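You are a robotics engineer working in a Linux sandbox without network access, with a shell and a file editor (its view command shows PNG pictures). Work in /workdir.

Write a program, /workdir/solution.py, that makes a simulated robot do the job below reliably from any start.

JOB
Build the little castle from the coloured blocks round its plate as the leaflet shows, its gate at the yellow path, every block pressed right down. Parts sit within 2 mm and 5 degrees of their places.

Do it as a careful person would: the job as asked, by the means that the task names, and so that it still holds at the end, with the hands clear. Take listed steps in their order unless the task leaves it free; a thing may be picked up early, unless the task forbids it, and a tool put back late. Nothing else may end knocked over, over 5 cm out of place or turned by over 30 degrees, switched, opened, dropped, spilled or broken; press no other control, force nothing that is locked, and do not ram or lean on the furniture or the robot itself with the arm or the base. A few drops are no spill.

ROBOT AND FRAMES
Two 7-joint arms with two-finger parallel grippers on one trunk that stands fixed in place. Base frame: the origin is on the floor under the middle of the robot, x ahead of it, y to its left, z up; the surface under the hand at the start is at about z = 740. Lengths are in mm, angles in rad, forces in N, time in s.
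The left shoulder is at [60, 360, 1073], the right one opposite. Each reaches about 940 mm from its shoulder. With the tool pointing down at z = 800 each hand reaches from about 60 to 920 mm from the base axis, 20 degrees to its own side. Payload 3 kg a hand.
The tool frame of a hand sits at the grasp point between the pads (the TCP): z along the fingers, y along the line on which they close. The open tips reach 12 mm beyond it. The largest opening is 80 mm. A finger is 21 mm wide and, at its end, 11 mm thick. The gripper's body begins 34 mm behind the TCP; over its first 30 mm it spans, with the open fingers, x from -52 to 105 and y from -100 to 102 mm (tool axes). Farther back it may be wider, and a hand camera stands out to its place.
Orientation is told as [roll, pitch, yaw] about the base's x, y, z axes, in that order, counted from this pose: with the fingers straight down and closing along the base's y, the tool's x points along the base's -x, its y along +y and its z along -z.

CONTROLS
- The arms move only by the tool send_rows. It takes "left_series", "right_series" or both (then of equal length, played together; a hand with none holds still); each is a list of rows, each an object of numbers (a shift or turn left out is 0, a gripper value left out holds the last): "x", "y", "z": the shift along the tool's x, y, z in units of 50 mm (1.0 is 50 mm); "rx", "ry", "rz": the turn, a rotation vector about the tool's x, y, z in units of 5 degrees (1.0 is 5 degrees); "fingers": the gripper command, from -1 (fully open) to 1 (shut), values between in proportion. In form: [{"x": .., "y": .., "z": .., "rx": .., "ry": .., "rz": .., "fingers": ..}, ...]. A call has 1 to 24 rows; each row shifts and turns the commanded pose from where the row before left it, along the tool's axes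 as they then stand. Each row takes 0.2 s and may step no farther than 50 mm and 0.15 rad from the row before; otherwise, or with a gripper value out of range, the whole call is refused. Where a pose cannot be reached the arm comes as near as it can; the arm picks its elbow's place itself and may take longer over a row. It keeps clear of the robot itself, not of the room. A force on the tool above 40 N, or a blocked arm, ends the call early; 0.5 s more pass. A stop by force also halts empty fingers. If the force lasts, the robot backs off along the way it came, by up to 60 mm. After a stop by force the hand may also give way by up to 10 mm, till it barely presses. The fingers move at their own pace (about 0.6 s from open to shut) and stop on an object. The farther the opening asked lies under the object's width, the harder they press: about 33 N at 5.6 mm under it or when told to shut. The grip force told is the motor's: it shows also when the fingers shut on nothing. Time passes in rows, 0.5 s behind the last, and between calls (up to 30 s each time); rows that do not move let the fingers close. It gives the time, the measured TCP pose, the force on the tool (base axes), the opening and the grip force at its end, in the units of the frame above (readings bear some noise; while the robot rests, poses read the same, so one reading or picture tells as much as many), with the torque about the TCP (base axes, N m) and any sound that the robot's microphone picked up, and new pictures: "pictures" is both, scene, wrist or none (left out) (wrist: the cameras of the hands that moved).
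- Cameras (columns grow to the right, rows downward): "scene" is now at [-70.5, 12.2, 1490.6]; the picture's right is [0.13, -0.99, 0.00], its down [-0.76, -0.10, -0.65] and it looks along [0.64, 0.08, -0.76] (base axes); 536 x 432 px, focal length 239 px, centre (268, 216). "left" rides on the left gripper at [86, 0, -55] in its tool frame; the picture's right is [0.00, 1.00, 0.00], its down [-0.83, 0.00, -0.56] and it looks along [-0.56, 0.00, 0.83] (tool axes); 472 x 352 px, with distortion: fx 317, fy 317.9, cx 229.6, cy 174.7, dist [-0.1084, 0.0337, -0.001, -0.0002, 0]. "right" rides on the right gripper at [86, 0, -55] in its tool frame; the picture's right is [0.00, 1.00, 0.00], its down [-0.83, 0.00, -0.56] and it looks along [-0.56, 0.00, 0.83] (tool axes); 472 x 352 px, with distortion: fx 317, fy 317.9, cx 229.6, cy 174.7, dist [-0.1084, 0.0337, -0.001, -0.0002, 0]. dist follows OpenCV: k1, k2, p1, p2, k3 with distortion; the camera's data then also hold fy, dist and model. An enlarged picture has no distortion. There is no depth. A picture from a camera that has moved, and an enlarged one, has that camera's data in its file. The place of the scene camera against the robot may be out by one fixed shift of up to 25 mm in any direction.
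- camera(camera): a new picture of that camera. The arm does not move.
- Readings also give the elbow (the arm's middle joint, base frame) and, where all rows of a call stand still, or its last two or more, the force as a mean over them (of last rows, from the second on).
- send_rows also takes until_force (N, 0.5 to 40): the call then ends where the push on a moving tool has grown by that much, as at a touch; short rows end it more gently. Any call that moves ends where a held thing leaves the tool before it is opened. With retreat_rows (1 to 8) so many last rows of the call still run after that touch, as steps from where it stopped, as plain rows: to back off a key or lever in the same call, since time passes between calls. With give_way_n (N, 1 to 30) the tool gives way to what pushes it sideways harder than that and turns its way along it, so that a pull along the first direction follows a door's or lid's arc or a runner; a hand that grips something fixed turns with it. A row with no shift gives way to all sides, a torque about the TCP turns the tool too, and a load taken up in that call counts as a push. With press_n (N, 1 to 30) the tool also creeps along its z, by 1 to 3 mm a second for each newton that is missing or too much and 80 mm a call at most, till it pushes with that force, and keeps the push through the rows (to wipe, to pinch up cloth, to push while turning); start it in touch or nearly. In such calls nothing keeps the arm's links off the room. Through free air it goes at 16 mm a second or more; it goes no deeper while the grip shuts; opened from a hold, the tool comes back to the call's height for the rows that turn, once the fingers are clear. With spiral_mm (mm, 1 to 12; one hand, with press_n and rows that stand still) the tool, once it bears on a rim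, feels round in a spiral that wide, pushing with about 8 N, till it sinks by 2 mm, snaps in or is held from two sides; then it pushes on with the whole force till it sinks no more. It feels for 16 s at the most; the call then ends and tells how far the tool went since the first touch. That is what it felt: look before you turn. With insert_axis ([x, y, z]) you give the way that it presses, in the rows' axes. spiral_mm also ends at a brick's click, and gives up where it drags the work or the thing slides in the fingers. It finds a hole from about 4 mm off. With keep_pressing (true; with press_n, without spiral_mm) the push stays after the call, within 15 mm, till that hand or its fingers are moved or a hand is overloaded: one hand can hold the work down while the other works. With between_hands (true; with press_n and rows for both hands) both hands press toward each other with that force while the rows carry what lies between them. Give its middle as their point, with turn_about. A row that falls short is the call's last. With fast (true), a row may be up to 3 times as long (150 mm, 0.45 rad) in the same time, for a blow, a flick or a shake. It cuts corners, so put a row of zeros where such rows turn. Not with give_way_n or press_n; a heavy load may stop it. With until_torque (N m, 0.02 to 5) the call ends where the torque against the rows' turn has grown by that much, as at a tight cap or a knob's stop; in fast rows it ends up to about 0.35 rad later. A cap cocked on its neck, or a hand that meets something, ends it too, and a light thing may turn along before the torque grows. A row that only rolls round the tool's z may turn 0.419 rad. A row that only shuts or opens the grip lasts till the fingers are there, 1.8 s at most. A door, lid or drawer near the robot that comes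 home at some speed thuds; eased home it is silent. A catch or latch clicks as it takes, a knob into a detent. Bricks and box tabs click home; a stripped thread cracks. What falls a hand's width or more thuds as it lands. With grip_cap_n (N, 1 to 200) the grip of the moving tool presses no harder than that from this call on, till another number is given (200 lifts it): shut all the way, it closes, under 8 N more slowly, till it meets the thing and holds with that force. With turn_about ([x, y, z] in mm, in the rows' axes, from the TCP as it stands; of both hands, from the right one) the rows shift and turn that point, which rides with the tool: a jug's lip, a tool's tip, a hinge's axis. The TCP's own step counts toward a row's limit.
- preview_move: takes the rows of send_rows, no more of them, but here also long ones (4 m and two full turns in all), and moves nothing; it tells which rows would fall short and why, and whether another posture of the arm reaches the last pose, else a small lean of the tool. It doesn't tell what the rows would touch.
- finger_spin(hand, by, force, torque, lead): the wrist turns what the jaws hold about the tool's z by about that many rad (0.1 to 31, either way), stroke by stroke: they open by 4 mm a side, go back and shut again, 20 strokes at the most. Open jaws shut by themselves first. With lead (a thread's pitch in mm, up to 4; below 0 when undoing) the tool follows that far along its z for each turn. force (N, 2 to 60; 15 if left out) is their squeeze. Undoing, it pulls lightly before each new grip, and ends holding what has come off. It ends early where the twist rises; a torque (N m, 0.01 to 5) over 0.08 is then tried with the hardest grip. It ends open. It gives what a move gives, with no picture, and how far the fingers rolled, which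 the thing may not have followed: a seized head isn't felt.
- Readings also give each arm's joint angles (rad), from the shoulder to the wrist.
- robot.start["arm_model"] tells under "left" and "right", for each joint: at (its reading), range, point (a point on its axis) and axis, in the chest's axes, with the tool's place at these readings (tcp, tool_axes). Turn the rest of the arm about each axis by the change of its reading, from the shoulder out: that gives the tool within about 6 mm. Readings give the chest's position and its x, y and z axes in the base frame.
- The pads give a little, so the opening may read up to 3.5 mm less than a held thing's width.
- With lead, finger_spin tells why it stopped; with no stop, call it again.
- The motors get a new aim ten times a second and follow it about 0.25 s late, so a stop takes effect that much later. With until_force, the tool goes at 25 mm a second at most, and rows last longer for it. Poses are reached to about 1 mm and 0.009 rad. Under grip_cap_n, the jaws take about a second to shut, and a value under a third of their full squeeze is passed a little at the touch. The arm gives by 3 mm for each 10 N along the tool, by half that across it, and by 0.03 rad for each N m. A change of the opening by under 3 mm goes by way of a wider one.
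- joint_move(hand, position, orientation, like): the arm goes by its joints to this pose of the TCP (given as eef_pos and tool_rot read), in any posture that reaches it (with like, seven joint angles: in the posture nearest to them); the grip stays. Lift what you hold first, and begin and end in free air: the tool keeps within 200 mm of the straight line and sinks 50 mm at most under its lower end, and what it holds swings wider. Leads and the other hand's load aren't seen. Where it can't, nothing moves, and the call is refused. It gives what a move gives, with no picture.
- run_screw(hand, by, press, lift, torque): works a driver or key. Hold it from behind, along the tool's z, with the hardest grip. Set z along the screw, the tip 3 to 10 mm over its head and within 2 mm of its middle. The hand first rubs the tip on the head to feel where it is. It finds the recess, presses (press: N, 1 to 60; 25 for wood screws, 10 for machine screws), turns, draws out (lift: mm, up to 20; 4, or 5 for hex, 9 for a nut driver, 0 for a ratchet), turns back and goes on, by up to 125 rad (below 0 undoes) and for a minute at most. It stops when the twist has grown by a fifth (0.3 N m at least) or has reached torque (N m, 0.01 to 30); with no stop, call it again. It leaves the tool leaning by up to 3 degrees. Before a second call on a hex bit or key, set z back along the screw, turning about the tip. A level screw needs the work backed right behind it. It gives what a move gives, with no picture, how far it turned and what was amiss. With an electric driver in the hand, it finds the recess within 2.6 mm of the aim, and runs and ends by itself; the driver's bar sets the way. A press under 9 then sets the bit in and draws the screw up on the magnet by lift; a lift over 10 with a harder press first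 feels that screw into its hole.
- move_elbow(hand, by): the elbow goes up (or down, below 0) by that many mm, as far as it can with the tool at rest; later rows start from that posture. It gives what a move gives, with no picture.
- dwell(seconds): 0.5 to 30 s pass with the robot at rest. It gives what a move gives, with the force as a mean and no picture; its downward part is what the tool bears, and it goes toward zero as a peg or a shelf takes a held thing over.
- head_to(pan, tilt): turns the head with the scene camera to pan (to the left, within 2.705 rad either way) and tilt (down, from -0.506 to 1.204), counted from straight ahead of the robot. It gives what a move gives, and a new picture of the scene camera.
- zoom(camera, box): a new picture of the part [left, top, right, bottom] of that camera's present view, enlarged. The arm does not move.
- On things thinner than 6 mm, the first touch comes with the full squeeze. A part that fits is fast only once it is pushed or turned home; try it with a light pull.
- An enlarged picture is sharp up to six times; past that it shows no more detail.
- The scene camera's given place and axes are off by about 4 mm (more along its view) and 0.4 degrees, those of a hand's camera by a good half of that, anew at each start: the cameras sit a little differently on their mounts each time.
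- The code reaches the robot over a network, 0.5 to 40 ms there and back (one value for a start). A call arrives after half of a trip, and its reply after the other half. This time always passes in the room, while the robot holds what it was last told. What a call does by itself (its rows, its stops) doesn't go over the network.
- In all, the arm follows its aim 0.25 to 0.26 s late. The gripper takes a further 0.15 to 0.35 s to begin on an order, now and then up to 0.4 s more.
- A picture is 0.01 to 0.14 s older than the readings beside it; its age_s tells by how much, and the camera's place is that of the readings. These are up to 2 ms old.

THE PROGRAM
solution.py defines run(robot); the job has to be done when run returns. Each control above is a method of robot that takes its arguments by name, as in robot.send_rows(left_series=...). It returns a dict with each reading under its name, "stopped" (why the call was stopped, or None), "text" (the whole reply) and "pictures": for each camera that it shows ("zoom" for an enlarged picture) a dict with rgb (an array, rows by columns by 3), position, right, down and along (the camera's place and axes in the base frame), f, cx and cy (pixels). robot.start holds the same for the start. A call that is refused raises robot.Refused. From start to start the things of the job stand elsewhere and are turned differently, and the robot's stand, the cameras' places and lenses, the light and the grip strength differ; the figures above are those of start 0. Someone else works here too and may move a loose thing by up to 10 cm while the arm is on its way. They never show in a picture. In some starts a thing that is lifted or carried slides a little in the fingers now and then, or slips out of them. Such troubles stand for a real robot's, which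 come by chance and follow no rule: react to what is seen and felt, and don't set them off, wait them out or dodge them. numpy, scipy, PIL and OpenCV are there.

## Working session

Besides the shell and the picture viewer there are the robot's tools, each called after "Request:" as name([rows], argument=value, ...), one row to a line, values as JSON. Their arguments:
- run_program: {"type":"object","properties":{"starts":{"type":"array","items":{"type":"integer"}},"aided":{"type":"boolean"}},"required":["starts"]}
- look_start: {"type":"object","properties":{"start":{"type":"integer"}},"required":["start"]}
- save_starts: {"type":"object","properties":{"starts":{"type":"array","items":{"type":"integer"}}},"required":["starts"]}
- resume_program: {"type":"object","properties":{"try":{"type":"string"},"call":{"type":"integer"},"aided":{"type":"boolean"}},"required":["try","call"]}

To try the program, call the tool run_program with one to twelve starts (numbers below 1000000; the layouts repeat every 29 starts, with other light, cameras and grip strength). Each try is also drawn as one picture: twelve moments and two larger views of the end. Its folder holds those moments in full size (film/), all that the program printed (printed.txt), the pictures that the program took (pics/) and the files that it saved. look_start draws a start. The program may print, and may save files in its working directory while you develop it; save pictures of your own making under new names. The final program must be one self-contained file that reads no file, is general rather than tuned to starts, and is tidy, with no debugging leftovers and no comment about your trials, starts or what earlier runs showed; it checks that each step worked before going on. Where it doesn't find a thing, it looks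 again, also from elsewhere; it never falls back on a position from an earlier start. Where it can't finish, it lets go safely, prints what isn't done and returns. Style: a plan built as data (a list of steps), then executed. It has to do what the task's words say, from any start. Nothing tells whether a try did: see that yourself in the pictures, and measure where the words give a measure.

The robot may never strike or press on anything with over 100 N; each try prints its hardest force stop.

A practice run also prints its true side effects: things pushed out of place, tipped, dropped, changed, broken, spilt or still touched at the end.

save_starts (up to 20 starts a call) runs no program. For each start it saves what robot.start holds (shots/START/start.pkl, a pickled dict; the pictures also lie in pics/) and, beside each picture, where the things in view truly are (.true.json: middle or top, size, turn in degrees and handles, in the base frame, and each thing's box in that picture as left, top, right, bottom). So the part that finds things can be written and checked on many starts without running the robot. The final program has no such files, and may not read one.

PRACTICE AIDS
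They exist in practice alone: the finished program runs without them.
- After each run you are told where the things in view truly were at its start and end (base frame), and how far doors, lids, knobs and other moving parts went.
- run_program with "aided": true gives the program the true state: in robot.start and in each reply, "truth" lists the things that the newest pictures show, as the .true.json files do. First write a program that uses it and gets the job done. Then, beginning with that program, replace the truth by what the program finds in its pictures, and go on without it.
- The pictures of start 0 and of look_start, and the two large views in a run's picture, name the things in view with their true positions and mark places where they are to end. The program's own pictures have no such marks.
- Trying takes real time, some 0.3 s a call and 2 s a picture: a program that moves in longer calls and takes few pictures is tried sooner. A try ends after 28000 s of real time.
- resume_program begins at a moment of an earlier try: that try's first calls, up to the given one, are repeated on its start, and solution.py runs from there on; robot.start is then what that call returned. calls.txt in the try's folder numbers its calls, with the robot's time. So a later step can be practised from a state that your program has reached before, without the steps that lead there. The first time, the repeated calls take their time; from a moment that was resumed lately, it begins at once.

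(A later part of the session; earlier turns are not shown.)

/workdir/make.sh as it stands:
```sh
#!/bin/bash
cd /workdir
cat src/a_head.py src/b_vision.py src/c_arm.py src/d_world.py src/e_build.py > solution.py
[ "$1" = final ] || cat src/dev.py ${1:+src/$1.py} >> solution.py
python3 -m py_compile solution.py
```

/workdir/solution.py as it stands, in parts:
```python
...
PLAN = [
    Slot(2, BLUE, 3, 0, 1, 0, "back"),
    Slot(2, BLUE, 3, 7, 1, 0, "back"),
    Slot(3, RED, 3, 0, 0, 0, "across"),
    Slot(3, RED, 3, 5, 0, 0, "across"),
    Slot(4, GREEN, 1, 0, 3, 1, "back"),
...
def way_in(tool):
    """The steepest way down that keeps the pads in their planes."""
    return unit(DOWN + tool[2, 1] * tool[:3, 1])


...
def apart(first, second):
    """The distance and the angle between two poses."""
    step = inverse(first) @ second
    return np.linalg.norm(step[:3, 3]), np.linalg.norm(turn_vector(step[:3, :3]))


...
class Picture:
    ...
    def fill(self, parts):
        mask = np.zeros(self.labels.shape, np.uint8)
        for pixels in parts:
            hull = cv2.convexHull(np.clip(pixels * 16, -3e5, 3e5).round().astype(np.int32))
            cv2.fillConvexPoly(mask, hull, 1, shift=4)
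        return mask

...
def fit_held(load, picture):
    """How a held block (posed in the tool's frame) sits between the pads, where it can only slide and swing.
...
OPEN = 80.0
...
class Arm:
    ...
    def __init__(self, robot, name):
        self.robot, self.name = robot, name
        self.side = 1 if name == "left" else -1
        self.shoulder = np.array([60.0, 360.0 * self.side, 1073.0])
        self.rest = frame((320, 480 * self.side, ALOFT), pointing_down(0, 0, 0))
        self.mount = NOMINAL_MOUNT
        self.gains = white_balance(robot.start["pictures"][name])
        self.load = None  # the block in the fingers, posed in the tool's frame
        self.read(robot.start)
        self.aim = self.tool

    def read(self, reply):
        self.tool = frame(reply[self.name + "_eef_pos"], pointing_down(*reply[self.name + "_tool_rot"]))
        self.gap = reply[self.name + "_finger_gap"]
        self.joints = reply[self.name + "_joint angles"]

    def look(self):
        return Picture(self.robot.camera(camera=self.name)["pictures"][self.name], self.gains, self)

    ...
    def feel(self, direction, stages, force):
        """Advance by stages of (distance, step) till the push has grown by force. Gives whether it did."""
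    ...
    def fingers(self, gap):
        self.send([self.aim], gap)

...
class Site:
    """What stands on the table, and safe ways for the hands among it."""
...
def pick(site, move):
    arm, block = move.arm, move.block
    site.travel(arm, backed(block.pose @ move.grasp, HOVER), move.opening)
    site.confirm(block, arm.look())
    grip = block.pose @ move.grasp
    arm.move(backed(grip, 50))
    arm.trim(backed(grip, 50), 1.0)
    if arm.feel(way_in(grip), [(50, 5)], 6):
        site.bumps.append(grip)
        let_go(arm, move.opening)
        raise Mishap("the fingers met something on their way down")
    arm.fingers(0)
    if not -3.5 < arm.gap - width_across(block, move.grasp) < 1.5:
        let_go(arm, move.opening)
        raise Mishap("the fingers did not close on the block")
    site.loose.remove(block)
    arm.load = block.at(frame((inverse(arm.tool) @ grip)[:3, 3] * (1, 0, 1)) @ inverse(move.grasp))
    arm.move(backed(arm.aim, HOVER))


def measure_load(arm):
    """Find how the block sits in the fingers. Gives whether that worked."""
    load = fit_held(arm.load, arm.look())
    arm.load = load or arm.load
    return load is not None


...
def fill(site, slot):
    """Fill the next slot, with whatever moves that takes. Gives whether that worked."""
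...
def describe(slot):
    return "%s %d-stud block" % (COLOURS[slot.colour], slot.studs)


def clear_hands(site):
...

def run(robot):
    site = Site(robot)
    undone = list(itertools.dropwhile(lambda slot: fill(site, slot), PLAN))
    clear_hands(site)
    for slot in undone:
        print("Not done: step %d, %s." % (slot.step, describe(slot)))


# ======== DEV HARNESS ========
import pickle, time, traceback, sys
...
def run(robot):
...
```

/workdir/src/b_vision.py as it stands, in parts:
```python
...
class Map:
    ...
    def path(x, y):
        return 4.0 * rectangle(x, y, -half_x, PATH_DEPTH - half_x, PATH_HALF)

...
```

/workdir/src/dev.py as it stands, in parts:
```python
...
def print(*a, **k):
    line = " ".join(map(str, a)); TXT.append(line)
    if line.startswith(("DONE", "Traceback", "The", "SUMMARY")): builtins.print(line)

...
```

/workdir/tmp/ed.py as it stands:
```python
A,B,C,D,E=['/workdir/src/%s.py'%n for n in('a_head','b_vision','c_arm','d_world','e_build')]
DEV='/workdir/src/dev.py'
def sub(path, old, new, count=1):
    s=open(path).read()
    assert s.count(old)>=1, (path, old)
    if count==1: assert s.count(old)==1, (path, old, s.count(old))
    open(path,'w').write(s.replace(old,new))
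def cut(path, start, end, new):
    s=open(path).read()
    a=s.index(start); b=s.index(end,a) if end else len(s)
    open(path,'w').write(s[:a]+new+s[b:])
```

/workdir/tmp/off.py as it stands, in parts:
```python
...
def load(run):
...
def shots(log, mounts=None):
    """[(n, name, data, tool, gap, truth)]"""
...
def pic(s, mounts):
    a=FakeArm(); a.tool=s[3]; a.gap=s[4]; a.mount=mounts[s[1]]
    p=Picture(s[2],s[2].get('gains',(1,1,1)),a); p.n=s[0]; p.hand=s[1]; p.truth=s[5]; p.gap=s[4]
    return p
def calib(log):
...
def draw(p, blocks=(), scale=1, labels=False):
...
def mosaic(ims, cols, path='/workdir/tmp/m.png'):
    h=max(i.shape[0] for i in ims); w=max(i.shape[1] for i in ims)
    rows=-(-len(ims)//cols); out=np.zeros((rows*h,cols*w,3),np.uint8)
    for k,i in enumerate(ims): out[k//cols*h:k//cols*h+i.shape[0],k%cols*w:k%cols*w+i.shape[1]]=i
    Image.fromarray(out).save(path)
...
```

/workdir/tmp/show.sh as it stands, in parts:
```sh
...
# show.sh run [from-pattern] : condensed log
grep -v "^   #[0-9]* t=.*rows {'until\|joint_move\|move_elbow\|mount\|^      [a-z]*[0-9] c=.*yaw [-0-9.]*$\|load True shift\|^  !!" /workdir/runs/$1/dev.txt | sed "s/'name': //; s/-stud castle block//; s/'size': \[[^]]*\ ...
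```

```bash
cd /workdir; ls runs/032_start587 | head -20; for r in runs/032_*; do echo "--- $r"; grep -h "^Step\|why:\|ESCAPE\|REFUSED\|DRAG\|RELAY" $r/dev.txt | sed "s/the commanded pose is now the measured one//" | cut -c1-190; done
```

```text
calls.txt
dev.txt
film
film.png
log.pkl
pics
printed.txt
solution.py
--- runs/032_start336
 #55 RELAY 18.7s left blue2 c=[627.6 134.4 769. ] yaw 94.5 grasp [ 0.  -8.  35.5] lean 0/0 open 80 -> blue2 c=[795.1 300.2 769. ] yaw -150.0
 #71 RELAY 13.7s left yellow2 c=[708.   65.9 769. ] yaw 77.5 grasp [20.55  0.   35.5 ] lean 0/0 open 56 -> yellow2 c=[735.1 100.2 769. ] yaw 30.0
 #345 RELAY 8.8s right red4 c=[ 798.9 -276.7  769. ] yaw 103.5 grasp [54.01  0.   35.47] lean 8/8 open 56 -> red4 c=[ 755.1 -359.8  769. ] yaw -60.0
 #464 RELAY 2.9s left yellow2 c=[900.6 266.5 769. ] yaw 66.0 grasp [ 0.    9.34 35.23] lean 23/23 open 80 -> yellow2 c=[795.1 280.2 769. ] yaw 0.0
--- runs/032_start447
 #54 RELAY 17.8s left yellow2 c=[698.7  87.9 769. ] yaw 90.5 grasp [ 0.    0.46 35.47] lean 8/8 open 80 -> yellow2 c=[795.  320.5 769. ] yaw 0.0
      why: [    4.94     0.       0.13 -6906.88]
Step 3, red 3-stud block: the block, or something near it, is not where it was.
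Step 8, yellow 1-stud block: stopped in row 11 (left hand): the held thing left the tool; .
 #491 RELAY 8.2s left yellow1 c=[582.6 124.4 769. ] yaw 178.9 grasp [ 0.   -8.91 35.38] lean 15/15 open 56 -> yellow1 c=[615.  180.5 769. ] yaw 120.0
 #525 RELAY 10.4s left yellow2 c=[859.1 230.5 769. ] yaw 19.7 grasp [-21.89   0.    35.23] lean 23/23 open 56 -> yellow2 c=[795.  280.5 769. ] yaw -90.0
--- runs/032_start479
 #51 RELAY 18.9s right blue2 c=[712.3 -94.7 769. ] yaw 106.2 grasp [-20.55   0.    35.5 ] lean 0/0 open 56 -> blue2 c=[ 734.9 -450.1  769. ] yaw 0.0
      why: [ 1405.55     0.55     0.19 -1093.02]
Step 2, blue 3-stud block: the block, or something near it, is not where it was.
 #88 RELAY 7.8s left yellow2 c=[780.7  67.5 769. ] yaw 82.0 grasp [ 0.    0.91 35.38] lean 15/15 open 80 -> yellow2 c=[754.9 109.9 769. ] yaw 30.0
 #105 RELAY 13.8s right blue2 c=[ 731.1 -154.5  769. ] yaw 106.2 grasp [ 0.  -8.  35.5] lean 0/0 open 80 -> blue2 c=[ 734.9 -450.1  769. ] yaw 120.0
Step 3, red 3-stud block: stopped in row 1 (right hand): the held thing left the tool; .
 #254 RELAY 2.4s None red3 c=[ 658.  -242.4  756. ] yaw 114.5 tilt 90 z=[0.91 0.41 0.  ]
 #255 RELAY blocker 8.2s right yellow2 c=[ 533.9 -235.1  769. ] yaw 121.3 grasp [-0.   0.  35.5] lean 0/0 open 56 -> yellow2 c=[ 614.9 -470.1  769. ] yaw 60.0
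 #269 RELAY 3.1s None red3 c=[ 658.  -242.4  756. ] yaw 114.5 tilt 90 z=[0.91 0.41 0.  ]
 #270 RELAY blocker 9.9s right yellow1 c=[ 700.5 -200.4  769. ] yaw 11.5 grasp [ 4.51  0.   35.47] lean 8/8 open 56 -> yellow1 c=[ 694.9 -550.1  769. ] yaw -90.0
 #286 RELAY 8.3s right red3 c=[ 658.  -242.4  756. ] yaw 114.5 tilt 90 z=[0.91 0.41 0.  ] grasp [33.46  6.47 29.  ] lean 8/7 open 80 -> red3 c=[ 554.9 -221.1  756. ] yaw 180.0 tilt 90 z=[0. 
 #304 RELAY 1.2s left red3 c=[ 554.9 -221.1  756. ] yaw 180.0 tilt 90 z=[0. 1. 0.] grasp [34.75  6.03 29.  ] lean 30/60 open 80 -> red3 c=[745.9 269.9 789. ] yaw 0.0 tilt 90 z=[-1.  0.  0.]
 #328 RELAY 1.1s left red3 c=[745.9 269.9 789. ] yaw 0.0 tilt 90 z=[-1.  0.  0.] grasp [40.08  0.   33.75] lean 30/60 open 56 -> red3 c=[614.9 369.9 769. ] yaw 90.0
--- runs/032_start584
 #55 RELAY 16.8s left blue2 c=[726.8  76.9 769. ] yaw 101.7 grasp [ 0.   0.  35.5] lean 0/0 open 56 -> blue2 c=[635.  260.4 769. ] yaw 60.0
 #432 RELAY 3.5s left yellow2 c=[830.6  51.5 769. ] yaw 90.4 grasp [ 0.    8.91 35.38] lean 15/15 open 80 -> yellow2 c=[755.  140.4 769. ] yaw 0.0
--- runs/032_start587
 #50 RELAY 18.1s right yellow2 c=[623.3 -64.6 769. ] yaw 89.4 grasp [-0.   0.  35.5] lean 0/0 open 56 -> yellow2 c=[ 794.9 -439.9  769. ] yaw 0.0
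 #65 RELAY 13.7s right yellow2 c=[ 430.8 -371.4  769. ] yaw 126.8 grasp [-0.   0.  35.5] lean 0/0 open 56 -> yellow2 c=[ 554.9 -539.9  769. ] yaw 0.0
 #82 RELAY 13.6s right yellow1 c=[ 602.6 -266.4  769. ] yaw 170.4 grasp [ 0.   0.  35.5] lean 0/0 open 56 -> yellow1 c=[ 614.9 -639.9  769. ] yaw 90.0
Step 5, green 2-stud block: the block is not in the fingers as it should be.
Step 5, green 2-stud block: the block came down on something.
 #354 RELAY 1.6s right green2 c=[ 490.9 -685.8  756. ] yaw -90.3 tilt 90 z=[-1.  0.  0.] grasp [17.84  6.23 29.  ] lean 23/68 open 80 -> green2 c=[ 522.7 -584.4  772.6] yaw 150.0 tilt 90 z=[
 #371 RELAY 0.8s right green2 c=[ 522.7 -584.4  772.6] yaw 150.0 tilt 90 z=[ 0.87 -0.5   0.  ] grasp [22.68  0.   34.78] lean 52/38 open 56 -> green2 c=[ 454.9 -699.9  769. ] yaw -150.0
      why: [2132.99    0.93    0.26 1413.92]
Step 5, green 2-stud block: the block, or something near it, is not where it was.
 #404 RELAY 8.1s right green2 c=[ 518.5 -591.9  772.6] yaw -29.5 tilt 90 z=[ 0.87 -0.49  0.  ] grasp [-24.05   0.    20.  ] lean 0/0 open 56 -> green2 c=[ 463.9 -699.9  772.6] yaw 0.0 tilt 9
 #418 RELAY 1.3s right green2 c=[ 463.9 -699.9  772.6] yaw 0.0 tilt 90 z=[1. 0. 0.] grasp [-22.68   0.    34.78] lean 52/38 open 56 -> green2 c=[ 474.9 -639.9  769. ] yaw 60.0
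Step 6, red 4-stud block: stopped in row 1 (right hand): the held thing left the tool; .
Step 7, blue 2-stud block: stopped in row 1 (left hand): the held thing left the tool; .
 #588 RELAY 6.3s left blue2 c=[556.7 243.3 756. ] yaw -118.4 tilt 90 z=[ 0.88 -0.48  0.  ] grasp [  0.   -11.03  33.75] lean 30/60 open 80 -> blue2 c=[594.9 200.1 769. ] yaw 150.0
--- runs/032_start589
 #52 RELAY 16.8s right yellow1 c=[ 520.2 -302.9  769. ] yaw 89.4 grasp [ 0.   0.  35.5] lean 0/0 open 56 -> yellow1 c=[ 665.  -529.6  769. ] yaw 90.0
      why: [    0.       0.       0.01 -7094.21]
Step 3, red 3-stud block: the block, or something near it, is not where it was.
--- runs/032_start590
 #52 RELAY 16.8s right yellow2 c=[ 495.6 -276.7  769. ] yaw 153.0 grasp [-0.   0.  35.5] lean 0/0 open 56 -> yellow2 c=[ 795.1 -409.7  769. ] yaw 150.0
 #68 RELAY 15.2s right yellow1 c=[ 692.3 -287.5  769. ] yaw 86.7 grasp [ 0.   0.  35.5] lean 0/0 open 56 -> yellow1 c=[ 595.1 -569.7  769. ] yaw 60.0
Step 2, blue 3-stud block: stopped in row 3 (left hand): the held thing left the tool; .
Step 4, green 1-stud block: stopped in row 2 (left hand): the held thing left the tool; .
Step 4, green 1-stud block: the fingers met something on their way down.
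Step 4, green 1-stud block: the fingers met something on their way down.
--- runs/032_start591
 #52 RELAY 16.3s right red1 c=[ 677.7 -235.   769. ] yaw -161.8 grasp [ 4.05  0.   35.5 ] lean 0/0 open 56 -> red1 c=[ 674.9 -319.7  769. ] yaw 180.0
 #67 RELAY 16.9s left blue2 c=[602.1 132.2 769. ] yaw 114.5 grasp [ 0.   0.  35.5] lean 0/0 open 56 -> blue2 c=[794.9 300.3 769. ] yaw 90.0
 #83 RELAY 7.1s right yellow1 c=[ 603.2 -239.   769. ] yaw 157.8 grasp [ 0.  -8.  35.5] lean 0/0 open 56 -> yellow1 c=[ 614.9 -579.7  769. ] yaw 150.0
 #236 RELAY 3.9s right green1 c=[ 821.9 -112.2  769. ] yaw 113.0 grasp [ 0.    8.46 35.47] lean 8/8 open 56 -> green1 c=[ 774.9 -179.7  769. ] yaw 60.0
 #300 RELAY 1.3s None yellow2 c=[846.3 -37.3 769. ] yaw 73.1
 #301 RELAY blocker 9.7s right blue2 c=[751.6 -32.6 769. ] yaw 122.4 grasp [-0.   0.  35.5] lean 0/0 open 56 -> blue2 c=[ 714.9 -439.7  769. ] yaw 0.0
 #317 RELAY 2.4s right yellow2 c=[846.3 -37.3 769. ] yaw 73.1 grasp [ 0.   10.13 34.78] lean 38/38 open 80 -> yellow2 c=[ 774.9 -179.7  769. ] yaw 0.0
Step 5, green 2-stud block: stopped in row 4 (right hand): the held thing left the tool; .
 #558 RELAY 2.7s left yellow2 c=[913.2 257.4 769. ] yaw 48.5 grasp [ 0.    9.75 35.03] lean 30/30 open 80 -> yellow2 c=[794.9 280.3 769. ] yaw 0.0
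Step 9, red 1-stud block: stopped in row 11 (right hand): the held thing left the tool; .
 #662 RELAY 1.4s right red1 c=[ 850.3 -497.2  756. ] yaw -107.4 tilt 90 z=[-0.95  0.3   0.  ] grasp [ 0.   11.03 33.75] lean 30/60 open 56 -> red1 c=[ 774.9 -499.7  769. ] yaw 0.0
--- runs/032_start594
 #53 RELAY 14.0s right yellow1 c=[ 662.  -235.8  769. ] yaw 127.1 grasp [-4.05  0.   35.5 ] lean 0/0 open 56 -> yellow1 c=[ 705.  -189.7  769. ] yaw -60.0
      why: [  792.52     0.39     0.35 -1966.15]
Step 4, yellow 2-stud block: the block, or something near it, is not where it was.
--- runs/032_start595
 #53 RELAY 18.1s right blue2 c=[712.5 -94.9 769. ] yaw 106.4 grasp [-20.55   0.    35.5 ] lean 0/0 open 56 -> blue2 c=[ 735. -450.  769.] yaw 0.0
 #72 RELAY 10.1s left yellow2 c=[780.   68.2 769. ] yaw 82.0 grasp [ 0.    0.91 35.38] lean 15/15 open 80 -> yellow2 c=[755. 110. 769.] yaw 30.0
Step 5, green 2-stud block: stopped in row 4 (right hand): the held thing left the tool; .
--- runs/032_start596
      why: [   78.54     0.02     0.1  -6537.01]
Step 2, blue 3-stud block: the block, or something near it, is not where it was.
 #455 RELAY 9.2s left yellow2 c=[802.3 180.9 769. ] yaw 63.0 grasp [ 0.    0.46 35.47] lean 8/8 open 80 -> yellow2 c=[764.9 160.1 769. ] yaw 0.0
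--- runs/032_start599
 #54 RELAY 34.2s left green1 c=[596.3  76.1 769. ] yaw 103.9 grasp [ 4.05  0.   35.5 ] lean 0/0 open 56 -> green1 c=[534.9 210.3 769. ] yaw 120.0
 #420 RELAY 5.7s right yellow2 c=[813.3 -53.8 769. ] yaw 80.9 grasp [ 0.    0.91 35.38] lean 15/15 open 80 -> yellow2 c=[ 774.9 -169.7  769. ] yaw 150.0
```

```bash
cd /workdir && sed -n '/Slot(step=5, colour=3, studs=2, column=1/,/Slot(step=6/p' runs/032_start587/dev.txt | sed "s/'name': //; s/-stud castle block//; s/'size': \[[^]]*\], //; s/the commanded pose is now the measured one//" | cut -c1-230 | grep -v "joint_move\|doubtful" | head -90
```

```text
== #300 t=644 Slot(step=5, colour=3, studs=2, column=1, row=0, course=1, runs='across')
 #301 move 0.8s FINAL right green2 c=[595.2  34.4 769. ] yaw 99.2 grasp [ 8.  0. 36.] lean 0/0 open 56 -> green2 c=[451.  -93.9 818.1] yaw 90.0
  #304 confirm green2 c=[594.5  34.1 769. ] yaw 99.3 moved [-0.7 -0.3  0. ] fill 1.00 spill 0.00 | truth two-s d=[-0.5  0.1  0. ] dyaw -0.7 tilt 0
   #306 t=655.2 right 10 rows {'until_force': 6} -> [593.1  42.2 774.9] [0.006, 0.001, 1.729] F=[-0.1  0.3  0.5] gap 56.5 elbow z 1228 | 
  #312 load True shift [0. 0. 0.] pitch 0.0 | truth two-s d=[ -9.7 -17.   24.3] dyaw -46.8 tilt 47
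   #314 t=665.1 right 8 rows {'until_force': 6} -> [449.3 -89.7 883.6] [0.009, 0.005, 1.574] F=[-2.8 -2.1  1.2] gap 28.7 elbow z 1378 | stopped in row 3 (right hand): touch
  #316 load False shift [0. 0. 0.] pitch 0.0 | truth two-s d=[-10.  -16.8  23.8] dyaw -46.9 tilt 47
  !! #316 press_on: the block is not in the fingers as it should be
Step 5, green 2-stud block: the block is not in the fingers as it should be.
  #320 load False shift [0. 0. 0.] pitch 0.0 | truth two-s d=[-30.5  11.4  24.3] dyaw -70.1 tilt 74
   #322 t=676.3 right 24 rows {'until_force': 4} -> [ 464.6 -698.5  811.6] [0.003, -0.005, -0.002] F=[ 0.5 -0.3 -0.8] gap 27.7 elbow z 1332 | stopped in row 4 (right hand): touch
  #322 release green2 c=[ 456.5 -698.5  805. ] yaw -0.1
  !! #324 put_down: the block came down on something
Step 5, green 2-stud block: the block came down on something.
   #343 spot green 1.3s [ 498.4  -679.76  778.31]
   #353 spot green 0.6s [ 492.98 -685.75  764.9 ]
   #353 stray 4.1s 5 views green2 c=[ 490.9 -685.8  756. ] yaw -90.3 tilt 90 z=[-1.  0.  0.] | truth two-s d=[-0.1  0.2  0. ] dyaw -0.3 tilt 90
#353 survey 17.3s: 9 loose, leaflet [ 768.68 -102.8   742.  ] yaw 1.8
      green2 c=[ 490.9 -685.8  756. ] yaw -90.3 tilt 90 z=[-1.  0.  0.]
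      TRUE ODD {'two', 'centre': [491.0, -686.0, 756.0], 'yaw': -90.0, 'tilt': 90, 'foot_top_z': [740.0, 773.0]}
 #354 RELAY 1.6s right green2 c=[ 490.9 -685.8  756. ] yaw -90.3 tilt 90 z=[-1.  0.  0.] grasp [17.84  6.23 29.  ] lean 23/68 open 80 -> green2 c=[ 522.7 -584.4  772.6] yaw 150.0 tilt 90 z=[ 0.87 -0.5   0.  ]
  #356 confirm green2 c=[ 490.7 -685.7  756. ] yaw -90.4 tilt 90 z=[-1.    0.01  0.  ] moved [-0.2  0.1  0. ] fill 0.99 spill 0.00 | truth two-s d=[-0.3  0.3  0. ] dyaw -0.4 tilt 90
   #358 t=754.0 right 10 rows {'until_force': 6} -> [ 490.5 -704.2  764. ] [-0.004, -0.392, 1.566] F=[ 0.3 -0.5 -0.4] gap 80.1 elbow z 1271 | 
  #366 load True shift [-1.39  0.    1.87] pitch 6.8 | truth two-s d=[ 1.7  3.5 -0.9] dyaw 35.5 tilt 90
   #368 t=777.3 right 24 rows {'until_force': 4} -> [ 517.8 -592.3  793.8] [0.0, 1.063, -2.094] F=[-0.1  0.3  0.3] gap 57.2 elbow z 1280 | stopped in row 19 (right hand): touch
  #368 release green2 c=[ 522.2 -584.6  773.2] yaw -120.0 tilt 90 z=[ 0.87 -0.5   0.  ]
 #371 RELAY 0.8s right green2 c=[ 522.7 -584.4  772.6] yaw 150.0 tilt 90 z=[ 0.87 -0.5   0.  ] grasp [22.68  0.   34.78] lean 52/38 open 56 -> green2 c=[ 454.9 -699.9  769. ] yaw -150.0
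  !! #374 confirm: the block, or something near it, is not where it was
      why: [2132.99    0.93    0.26 1413.92]
  !! #374 pick: the block, or something near it, is not where it was
Step 5, green 2-stud block: the block, or something near it, is not where it was.
   #393 spot green 1.2s [ 514.5  -589.63  772.59]
   #403 spot green 0.3s [ 515.06 -590.5   775.78]
   #403 stray 3.7s 5 views green2 c=[ 518.5 -591.9  772.6] yaw -29.5 tilt 90 z=[ 0.87 -0.49  0.  ] | truth two-s d=[ 0.5  0.1 -0.5] dyaw 0.5 tilt 90
#403 survey 15.7s: 9 loose, leaflet [ 768.5  -102.05  742.  ] yaw 1.8
      green2 c=[ 518.5 -591.9  772.6] yaw -29.5 tilt 90 z=[ 0.87 -0.49  0.  ]
      TRUE ODD {'two', 'centre': [518.0, -592.0, 773.0], 'yaw': -30.0, 'tilt': 90, 'foot_top_z': [740.0, 806.0]}
 #404 RELAY 8.1s right green2 c=[ 518.5 -591.9  772.6] yaw -29.5 tilt 90 z=[ 0.87 -0.49  0.  ] grasp [-24.05   0.    20.  ] lean 0/0 open 56 -> green2 c=[ 463.9 -699.9  772.6] yaw 0.0 tilt 90 z=[1. 0. 0.]
  #407 confirm green2 c=[ 519.1 -592.   772.6] yaw -28.9 tilt 90 z=[ 0.88 -0.48  0.  ] moved [ 0.7 -0.1  0. ] fill 0.99 spill 0.00 | truth two-s d=[ 1.1 -0.  -0.5] dyaw 1.1 tilt 90
   #409 t=873.5 right 10 rows {'until_force': 6} -> [ 511.4 -588.   796.1] [-0.002, 0.002, -0.506] F=[-0.9  0.5  0. ] gap 55.9 elbow z 1330 | 
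  #413 load True shift [-0.08  0.    1.72] pitch -1.6 | truth two-s d=[ 1.  -0.3 -2.2] dyaw 49.8 tilt 90
   #415 t=884.5 right 24 rows {'until_force': 4} -> [ 454.6 -700.2  796.5] [0.0, 0.033, 0.002] F=[-0.1  0.5  1.1] gap 32.2 elbow z 1322 | stopped in row 19 (right hand): touch
  #415 release green2 c=[ 463.3 -700.2  771.2] yaw -179.9 tilt 90 z=[ 1.    0.   -0.01]
 #418 RELAY 1.3s right green2 c=[ 463.9 -699.9  772.6] yaw 0.0 tilt 90 z=[1. 0. 0.] grasp [-22.68   0.    34.78] lean 52/38 open 56 -> green2 c=[ 474.9 -639.9  769. ] yaw 60.0
  #420 confirm green2 c=[ 460.6 -700.   772.6] yaw 0.5 tilt 90 z=[1.   0.01 0.  ] moved [-3.3 -0.1  0. ] fill 1.00 spill 0.00 | truth two-s d=[-0.4 -0.  -0.5] dyaw 0.5 tilt 90
   #422 t=895.9 right 10 rows {'until_force': 6} -> [ 466.6 -699.8  795.7] [-0.002, 0.914, 0.007] F=[-1.1  0.4  0. ] gap 56.1 elbow z 1218 | 
  #427 load True shift [-0.17  0.    0.27] pitch 0.2 | truth two-s d=[ 1.   0.2 -0.5] dyaw -0.3 tilt 0
   #429 t=911.3 right 24 rows {'until_force': 4} -> [ 463.3 -660.8  774.9] [-0.007, -0.658, 1.049] F=[-1.   0.2  0.3] gap 32.4 elbow z 1298 | stopped in row 18 (right hand): touch
  #429 release green2 c=[ 475.1 -640.5  768.8] yaw 59.9
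 #432 move 0.9s FINAL right green2 c=[ 442.9 -492.9  769. ] yaw 179.8 grasp [ 0.  0. 36.] lean 0/0 open 56 -> green2 c=[451.  -93.9 818.1] yaw -90.0
  #434 confirm green2 c=[ 442.3 -493.1  769. ] yaw 179.7 moved [-0.6 -0.2  0. ] fill 1.00 spill 0.00 | truth two-s d=[-0.7 -0.1  0. ] dyaw -0.3 tilt 0
   #436 t=924.0 right 10 rows {'until_force': 6} -> [ 442.4 -492.1  777.1] [0.005, 0.0, -0.004] F=[ 0.3 -0.6 -1.2] gap 56.1 elbow z 1352 | 
  #442 load True shift [-0.36  0.    0.13] pitch -0.7 | truth two-s d=[ 0.1 -0.1 -0.1] dyaw -0.1 tilt 0
   #444 t=937.8 right 8 rows {'until_force': 6} -> [450.7 -97.5 853.6] [0.002, 0.011, 1.571] F=[-0.2 -0.3 -0.9] gap 32.2 elbow z 1367 | 
   #448 t=945.3 right 23 rows {'until_force': 16.0} -> [450.9 -94.2 825.7] [0.005, 0.005, 1.571] F=[-0.6  0.1  0.8] gap 32.2 elbow z 1352 | stopped in row 20 (right hand): touch
  #448 release green2 c=[450.9 -93.9 817.5] yaw -90.0
   #452 t=952.5 right 19 rows {'until_force': 22.0} -> [451.  -77.3 859.2] [-0.006, 0.004, 1.571] F=[-1.3  0.   2.1] gap 0.1 elbow z 1366 | stopped in row 16 (right hand): touch
   #455 t=958.0 right 19 rows {'until_force': 22.0} -> [ 451.3 -110.6  858.9] [0.003, 0.004, 1.571] F=[-1.1 -0.8  1.7] gap 0.1 elbow z 1372 | stopped in row 14 (right hand): touch
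  #457 tamp [ 0.1 -0.2]
== #457 t=960 Slot(step=5, colour=3, studs=2, column=5, row=0, course=1, runs='across')
 #458 move 0.8s FINAL right green2 c=[ 474.9 -639.9  769. ] yaw 60.0 grasp [ 0.  0. 36.] lean 0/0 open 56 -> green2 c=[ 451.  -225.9  818.1] yaw 90.0
  #461 confirm green2 c=[ 474.5 -641.1  769. ] yaw 60.2 moved [-0.4 -1.2  0. ] fill 1.00 spill 0.00 | truth two-s d=[ 0.5 -0.1  0. ] dyaw 0.2 tilt 0
   #463 t=971.1 right 10 rows {'until_force': 6} -> [ 475.8 -641.5  775. ] [0.0, -0.006, 1.054] F=[-1.1 -0.5  0.2] gap 56.6 elbow z 1320 | 
  #469 load True shift [-0.4   0.    0.39] pitch 0.2 | truth two-s d=[ 0.4  0.4 -0.6] dyaw 0.0 tilt 0
   #471 t=983.9 right 8 rows {'until_force': 6} -> [ 450.8 -223.3  848.8] [0.002, -0.009, 1.571] F=[-0.2  0.7 -0.3] gap 32.2 elbow z 1383 | 
   #475 t=991.0 right 23 rows {'until_force': 16.0} -> [ 450.9 -225.9  823.3] [0.002, -0.005, 1.571] F=[ 0.  -0.2 -0.1] gap 32.3 elbow z 1371 | stopped in row 19 (right hand): touch
  #475 release green2 c=[ 450.9 -225.8  817.3] yaw 90.0
   #479 t=998.7 right 19 rows {'until_force': 22.0} -> [ 451.  -242.6  859.1] [0.002, 0.002, 1.572] F=[-0.6 -0.2  2.6] gap 0.1 elbow z 1386 | stopped in row 15 (right hand): touch
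   #482 t=1004.2 right 19 rows {'until_force': 22.0} -> [ 450.7 -209.   858.9] [-0.005, -0.003, 1.573] F=[-0.9  0.2  1.8] gap 0.1 elbow z 1386 | stopped in row 15 (right hand): touch
  #484 tamp [ 0.  -0.2]
== #484 t=1007 Slot(step=6, colour=2, studs=4, column=2, row=0, course=2, runs='across')
```

```bash
cd /workdir && sed -n '/Slot(step=4, colour=3, studs=1, column=0/,/Slot(step=4, colour=3, studs=1, column=7/p' runs/032_start590/dev.txt | sed "s/'name': //; s/-stud castle block//; s/'size': \[[^]]*\], //; s/the commanded pose is now the measured one//" | cut -c1-230 | grep -v "joint_move" | head -70; grep -h move_elbow runs/032_*/dev.txt | cut -c1-170 | awk 'NR%6==0' | head -20; grep -h move_elbow runs/032_*/dev.txt | wc -l
```

```text
== #251 t=560 Slot(step=4, colour=3, studs=1, column=0, row=3, course=1, runs='back')
 #253 move 0.9s FINAL left green1 c=[563.   73.7 769. ] yaw -136.8 grasp [ 0.  0. 36.] lean 0/0 open 56 -> green1 c=[650.1   5.8 818.1] yaw -180.0
  #256 confirm green1 c=[562.2  73.3 769. ] yaw -136.6 moved [-0.8 -0.4  0. ] fill 1.00 spill 0.00 | truth one-s d=[ 0.2 -0.7  0. ] dyaw -0.6 tilt 0
   #258 t=575.4 left 10 rows {'until_force': 6} -> [562.5  72.2 777.9] [0.0, -0.002, -2.389] F=[-0.1  0.6 -0.5] gap 55.7 elbow z 1288 | 
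   #261 t=580.4 left 2 rows  -> [561.8  72.7 880.7] [0.0, -0.002, -2.382] F=[-0.4  0.2  0.1] gap 0.0 elbow z 1336 | stopped in row 2 (left hand): the held thing left the tool; 
      text: heard: thud
  !! #261 press_on: stopped in row 2 (left hand): the held thing left the tool; 
Step 4, green 1-stud block: stopped in row 2 (left hand): the held thing left the tool; .
   doubtful: ['green1 c=[562.7  69.4 769. ] yaw 133.9']
   #281 spot green 1.5s [562.6   69.37 768.99]
   #293 spot green 0.3s [562.52  68.67 768.73]
   #293 stray 2.4s 5 views green1 c=[562.2  69.2 769. ] yaw 43.6 | truth one-s d=[0.2 0.2 0. ] dyaw 0.6 tilt 0
#293 survey 18.4s: 13 loose, leaflet [885.96 -44.64 742.  ] yaw 1.6
 #294 move 0.5s FINAL left green1 c=[562.2  69.2 769. ] yaw 43.6 grasp [ 0.  0. 36.] lean 0/0 open 46 -> green1 c=[650.1   5.8 818.1] yaw 90.0
  #296 confirm green1 c=[562.2  68.9 769. ] yaw 43.5 moved [ 0.  -0.3  0. ] fill 1.00 spill 0.00 | truth one-s d=[ 0.2 -0.1  0. ] dyaw 0.5 tilt 0
   #299 t=662.8 left 10 rows {'until_force': 6} -> [562.1  68.5 777.8] [-0.002, 0.002, -0.813] F=[ 1.  -0.8 -0.3] gap 45.6 elbow z 1287 | stopped in row 10 (left hand): touch
  !! #301 pick: the fingers met something on their way down
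Step 4, green 1-stud block: the fingers met something on their way down.
#320 survey 11.6s: 13 loose, leaflet [886.26 -45.47 742.  ] yaw 1.8
 #321 move 0.6s FINAL right green1 c=[562.3  69.2 769. ] yaw 133.0 grasp [ 0.  0. 36.] lean 0/0 open 46 -> green1 c=[650.1   5.8 818.1] yaw -180.0
   #324 move_elbow right [0.077, 0.791, 0.721, 1.726, -0.653, 0.881, -1.234] -> [0.464, 0.648, 0.262, 1.754, -0.223, 0.77, -1.478] None
  #325 confirm green1 c=[561.9  69.6 769. ] yaw 134.1 moved [-0.4  0.5  0. ] fill 1.00 spill 0.00 | truth one-s d=[-0.1  0.6  0. ] dyaw 1.1 tilt 0
   #328 t=716.1 right 10 rows {'until_force': 6} -> [561.1  69.  776.4] [0.002, 0.0, 2.341] F=[ 0.  -0.6  0.6] gap 46.0 elbow z 1240 | stopped in row 10 (right hand): touch
  !! #330 pick: the fingers met something on their way down
Step 4, green 1-stud block: the fingers met something on their way down.
#350 survey 12.6s: 13 loose, leaflet [886.27 -45.48 742.  ] yaw 1.7
 #352 move 0.9s FINAL left green1 c=[562.7  68.9 769. ] yaw 132.6 grasp [ 0.  0. 36.] lean 0/0 open 46 -> green1 c=[650.1   5.8 818.1] yaw 90.0
  #355 confirm green1 c=[562.3  68.7 769. ] yaw 133.5 moved [-0.4 -0.2  0. ] fill 1.00 spill 0.00 | truth one-s d=[ 0.3 -0.3  0. ] dyaw 0.5 tilt 0
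   #359 t=776.4 left 10 rows {'until_force': 6} -> [563.   68.6 775.5] [-0.001, 0.001, -2.386] F=[-0.1  1.2 -0.2] gap 45.7 elbow z 1285 | 
  #364 load True shift [-0.23  0.    0.69] pitch 0.2 | truth one-s d=[-0.4  0.2 -0.8] dyaw 1.0 tilt 0
   #366 t=786.5 left 8 rows {'until_force': 6} -> [650.2   5.5 850.3] [0.002, 0.002, -3.14] F=[0.5 0.  0. ] gap 31.9 elbow z 1258 | 
   #369 t=793.1 left 23 rows {'until_force': 16.0} -> [650.1   5.6 824.3] [0.0, -0.003, -3.136] F=[-3.5  0.9  0.9] gap 31.9 elbow z 1244 | stopped in row 21 (left hand): touch
  #369 release green1 c=[649.3   5.6 817.5] yaw 90.3
   #373 t=801.1 left 19 rows {'until_force': 22.0} -> [651.6   5.2 859.1] [-0.001, 0.0, 3.138] F=[-0.3  0.7  1.3] gap 0.0 elbow z 1262 | stopped in row 17 (left hand): touch
  #375 tamp [0.]
== #375 t=803 Slot(step=4, colour=3, studs=1, column=7, row=3, course=1, runs='back')
   #14 move_elbow left [-0.058, 0.536, 0.757, 1.784, -0.625, 1.103, -0.948] -> [0.311, 0.428, 0.319, 1.805, -0.382, 1.016, -1.089] None
   #17 move_elbow left [0.063, 0.628, 0.728, 1.637, -0.654, 1.164, -0.953] -> [0.305, 0.539, 0.417, 1.653, -0.457, 1.089, -1.058] None
   #15 move_elbow left [0.073, 0.639, 0.833, 1.681, -0.716, 1.175, -0.915] -> [0.283, 0.539, 0.557, 1.695, -0.531, 1.096, -1.014] None
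   #324 move_elbow right [0.077, 0.791, 0.721, 1.726, -0.653, 0.881, -1.234] -> [0.464, 0.648, 0.262, 1.754, -0.223, 0.77, -1.478] None
   #672 move_elbow right [0.586, 1.143, -0.803, 1.407, -0.401, 0.953, -1.183] -> [0.295, 0.981, -0.37, 1.368, -0.852, 1.11, -0.99] None
   #16 move_elbow left [-0.042, 0.538, 0.745, 1.777, -0.62, 1.103, -0.948] -> [0.393, 0.424, 0.232, 1.798, -0.34, 1.009, -1.121] None
   #30 move_elbow right [-0.15, 0.239, 0.709, 2.138, -0.443, 0.918, -1.021] -> [-0.15, 0.239, 0.709, 2.138, -0.443, 0.918, -1.021] None
47
```

```bash
cd /workdir && cat > tmp/t45.py <<'E'
import sys; sys.path.insert(0,'/workdir/tmp')
from off import *
log=load('032_start590'); pl,m=calib(log)
sh=[s for s in shots(log) if s[0] in (256,296,325,355)]
mosaic([draw(pic(s,m),scale=2) for s in sh],2)
for n in (258,299,328,359): print(log[n][2]['text'].split('\n')[1:7] if n!=328 else log[n][2]['text'].split('\n')[9:15])
E
python3 tmp/t45.py
```

```text
['left_eef_pos: [562.5, 72.2, 777.9]', 'left_tool_rot: [0.0, -0.002, -2.389]', 'left_force: [-0.1, 0.6, -0.5]', 'left_ft_torque: [-0.02, 0.02, 0.0]', 'left_finger_gap: 55.7', 'left_finger_force: 0.1']
['left_eef_pos: [562.1, 68.5, 777.8]', 'left_tool_rot: [-0.002, 0.002, -0.813]', 'left_force: [1.0, -0.8, -0.3]', 'left_ft_torque: [0.0, -0.02, 0.0]', 'left_finger_gap: 45.6', 'left_finger_force: 0.1']
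['right_eef_pos: [561.1, 69.0, 776.4]', 'right_tool_rot: [0.002, 0.0, 2.341]', 'right_force: [0.0, -0.6, 0.6]', 'right_ft_torque: [-0.03, 0.03, -0.02]', 'right_finger_gap: 46.0', 'right_finger_force: 0.0']
['left_eef_pos: [563.0, 68.6, 775.5]', 'left_tool_rot: [-0.001, 0.001, -2.386]', 'left_force: [-0.1, 1.2, -0.2]', 'left_ft_torque: [0.0, 0.01, -0.01]', 'left_finger_gap: 45.7', 'left_finger_force: 0.2']
```

View /workdir/tmp/m.png

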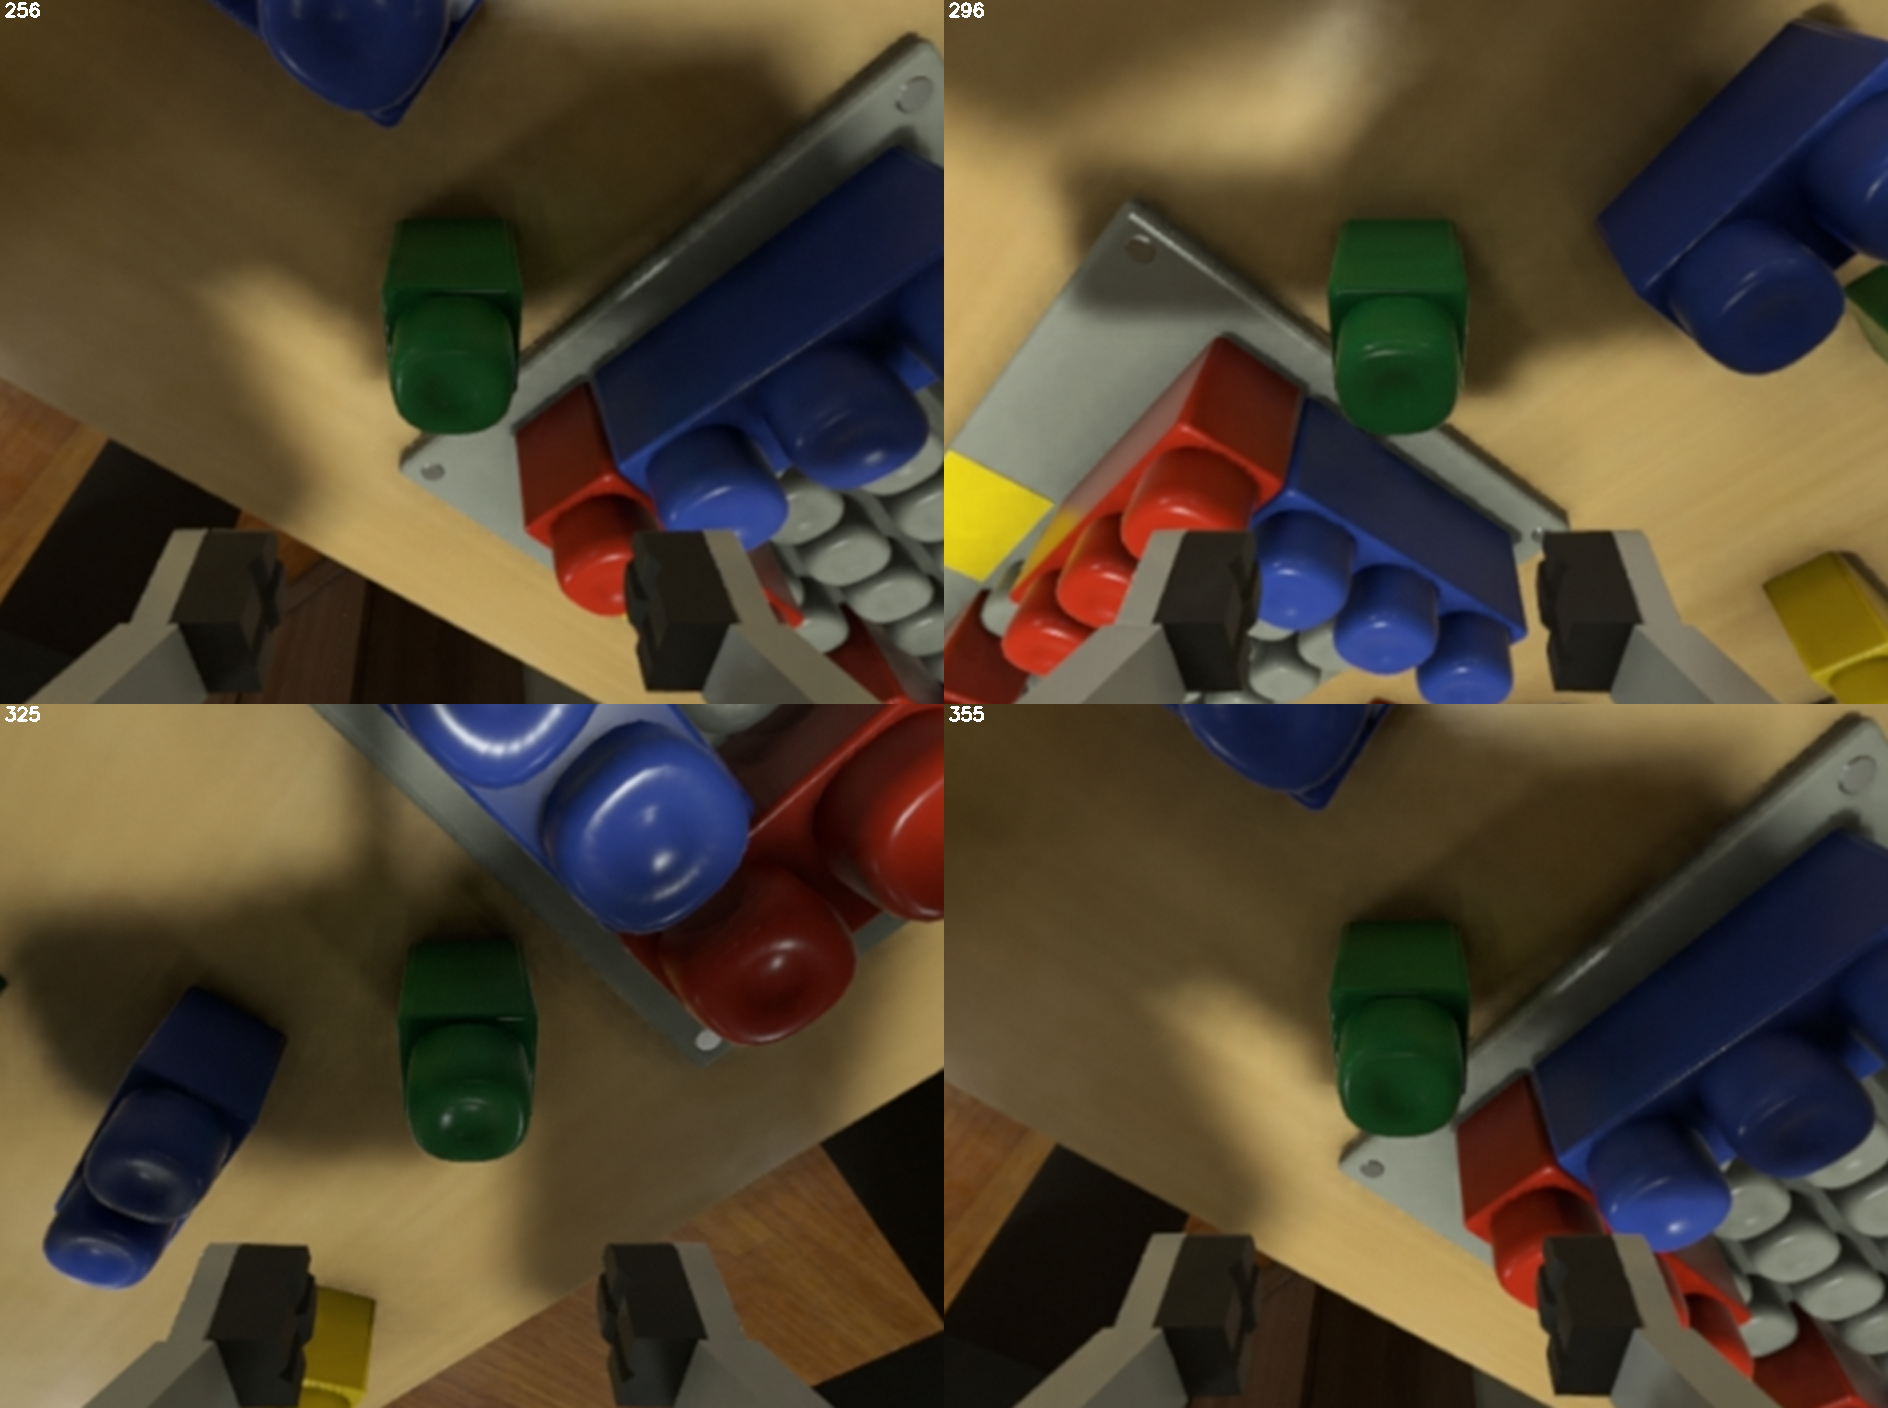

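```bash
cd /workdir && python3 - <<'E'
import sys; sys.path.insert(0,'tmp')
from ed import *
sub(E,'''    if arm.feel(way_in(grip), [(50, 5)], 6):
''','''    if arm.feel(way_in(grip), [(50, 5)], 6) and apart(arm.tool, grip)[0] > 4:
''')
sub(E,'''    site.loose.remove(block)
    arm.load = block''','''    site.loose.remove(block)
    arm.held_gap = arm.gap
    arm.load = block''')
sub(E,'''    """Find how the block sits in the fingers. Gives whether that worked."""
    load = fit_held(arm.load, arm.look())
    arm.load = load or arm.load
    return load is not None
''','''    """Find how the block sits in the fingers. Gives whether it is still held as it was taken."""
    load = fit_held(arm.load, arm.look())
    arm.load = load or arm.load
    return load is not None and arm.gap > arm.held_gap - 2.5
''')
sub(C,'''        self.read(robot.start)
''','''        self.held_gap = OPEN  # the opening with which it was taken
        self.read(robot.start)
''')
cut(E,'def run(robot):',None,'''def run(robot):
    site = Site(robot)
    for slot in PLAN:
        if not fill(site, slot):
            break
    clear_hands(site)
    for slot in PLAN[len(site.built):]:
        print("Not done: step %d, %s." % (slot.step, describe(slot)))
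''')
E
./make.sh final; awk 'length>120 {print FILENAME": "FNR": "length}' src/[a-e]_*.py; python3 - <<'E'
import re,ast
s=open('/workdir/solution.py').read()
t=ast.parse(s)
names=set()
for n in ast.walk(t):
    if isinstance(n,(ast.FunctionDef,ast.ClassDef)): names.add(n.name)
    if isinstance(n,ast.Name) and isinstance(n.ctx,ast.Store): names.add(n.id)
    if isinstance(n,ast.Attribute) and isinstance(n.ctx,ast.Store): names.add(n.attr)
    if isinstance(n,ast.arg): names.add(n.arg)
print([x for x in names if len(re.findall(r'\b'+x+r'\b',s))<2])
print([s[:m.start()].count('\n')+1 for m in re.finditer(r'\n\n\n\n',s)])
print([s[:m.start()].count('\n')+3 for m in re.finditer(r'[^\n]\n\n# -----',s)], len(s.split('\n')))
E
python3 -m pyflakes solution.py; python3 -m pycodestyle --version
```

```text
src/a_head.py: 215: 122
src/b_vision.py: 153: 121
src/b_vision.py: 419: 123
src/d_world.py: 85: 127
src/d_world.py: 227: 122
src/e_build.py: 198: 125
src/e_build.py: 342: 128
src/e_build.py: 350: 124
[]
[286]
[297, 835] 1773
python3.13: No module named pyflakes
python3.13: No module named pycodestyle
```

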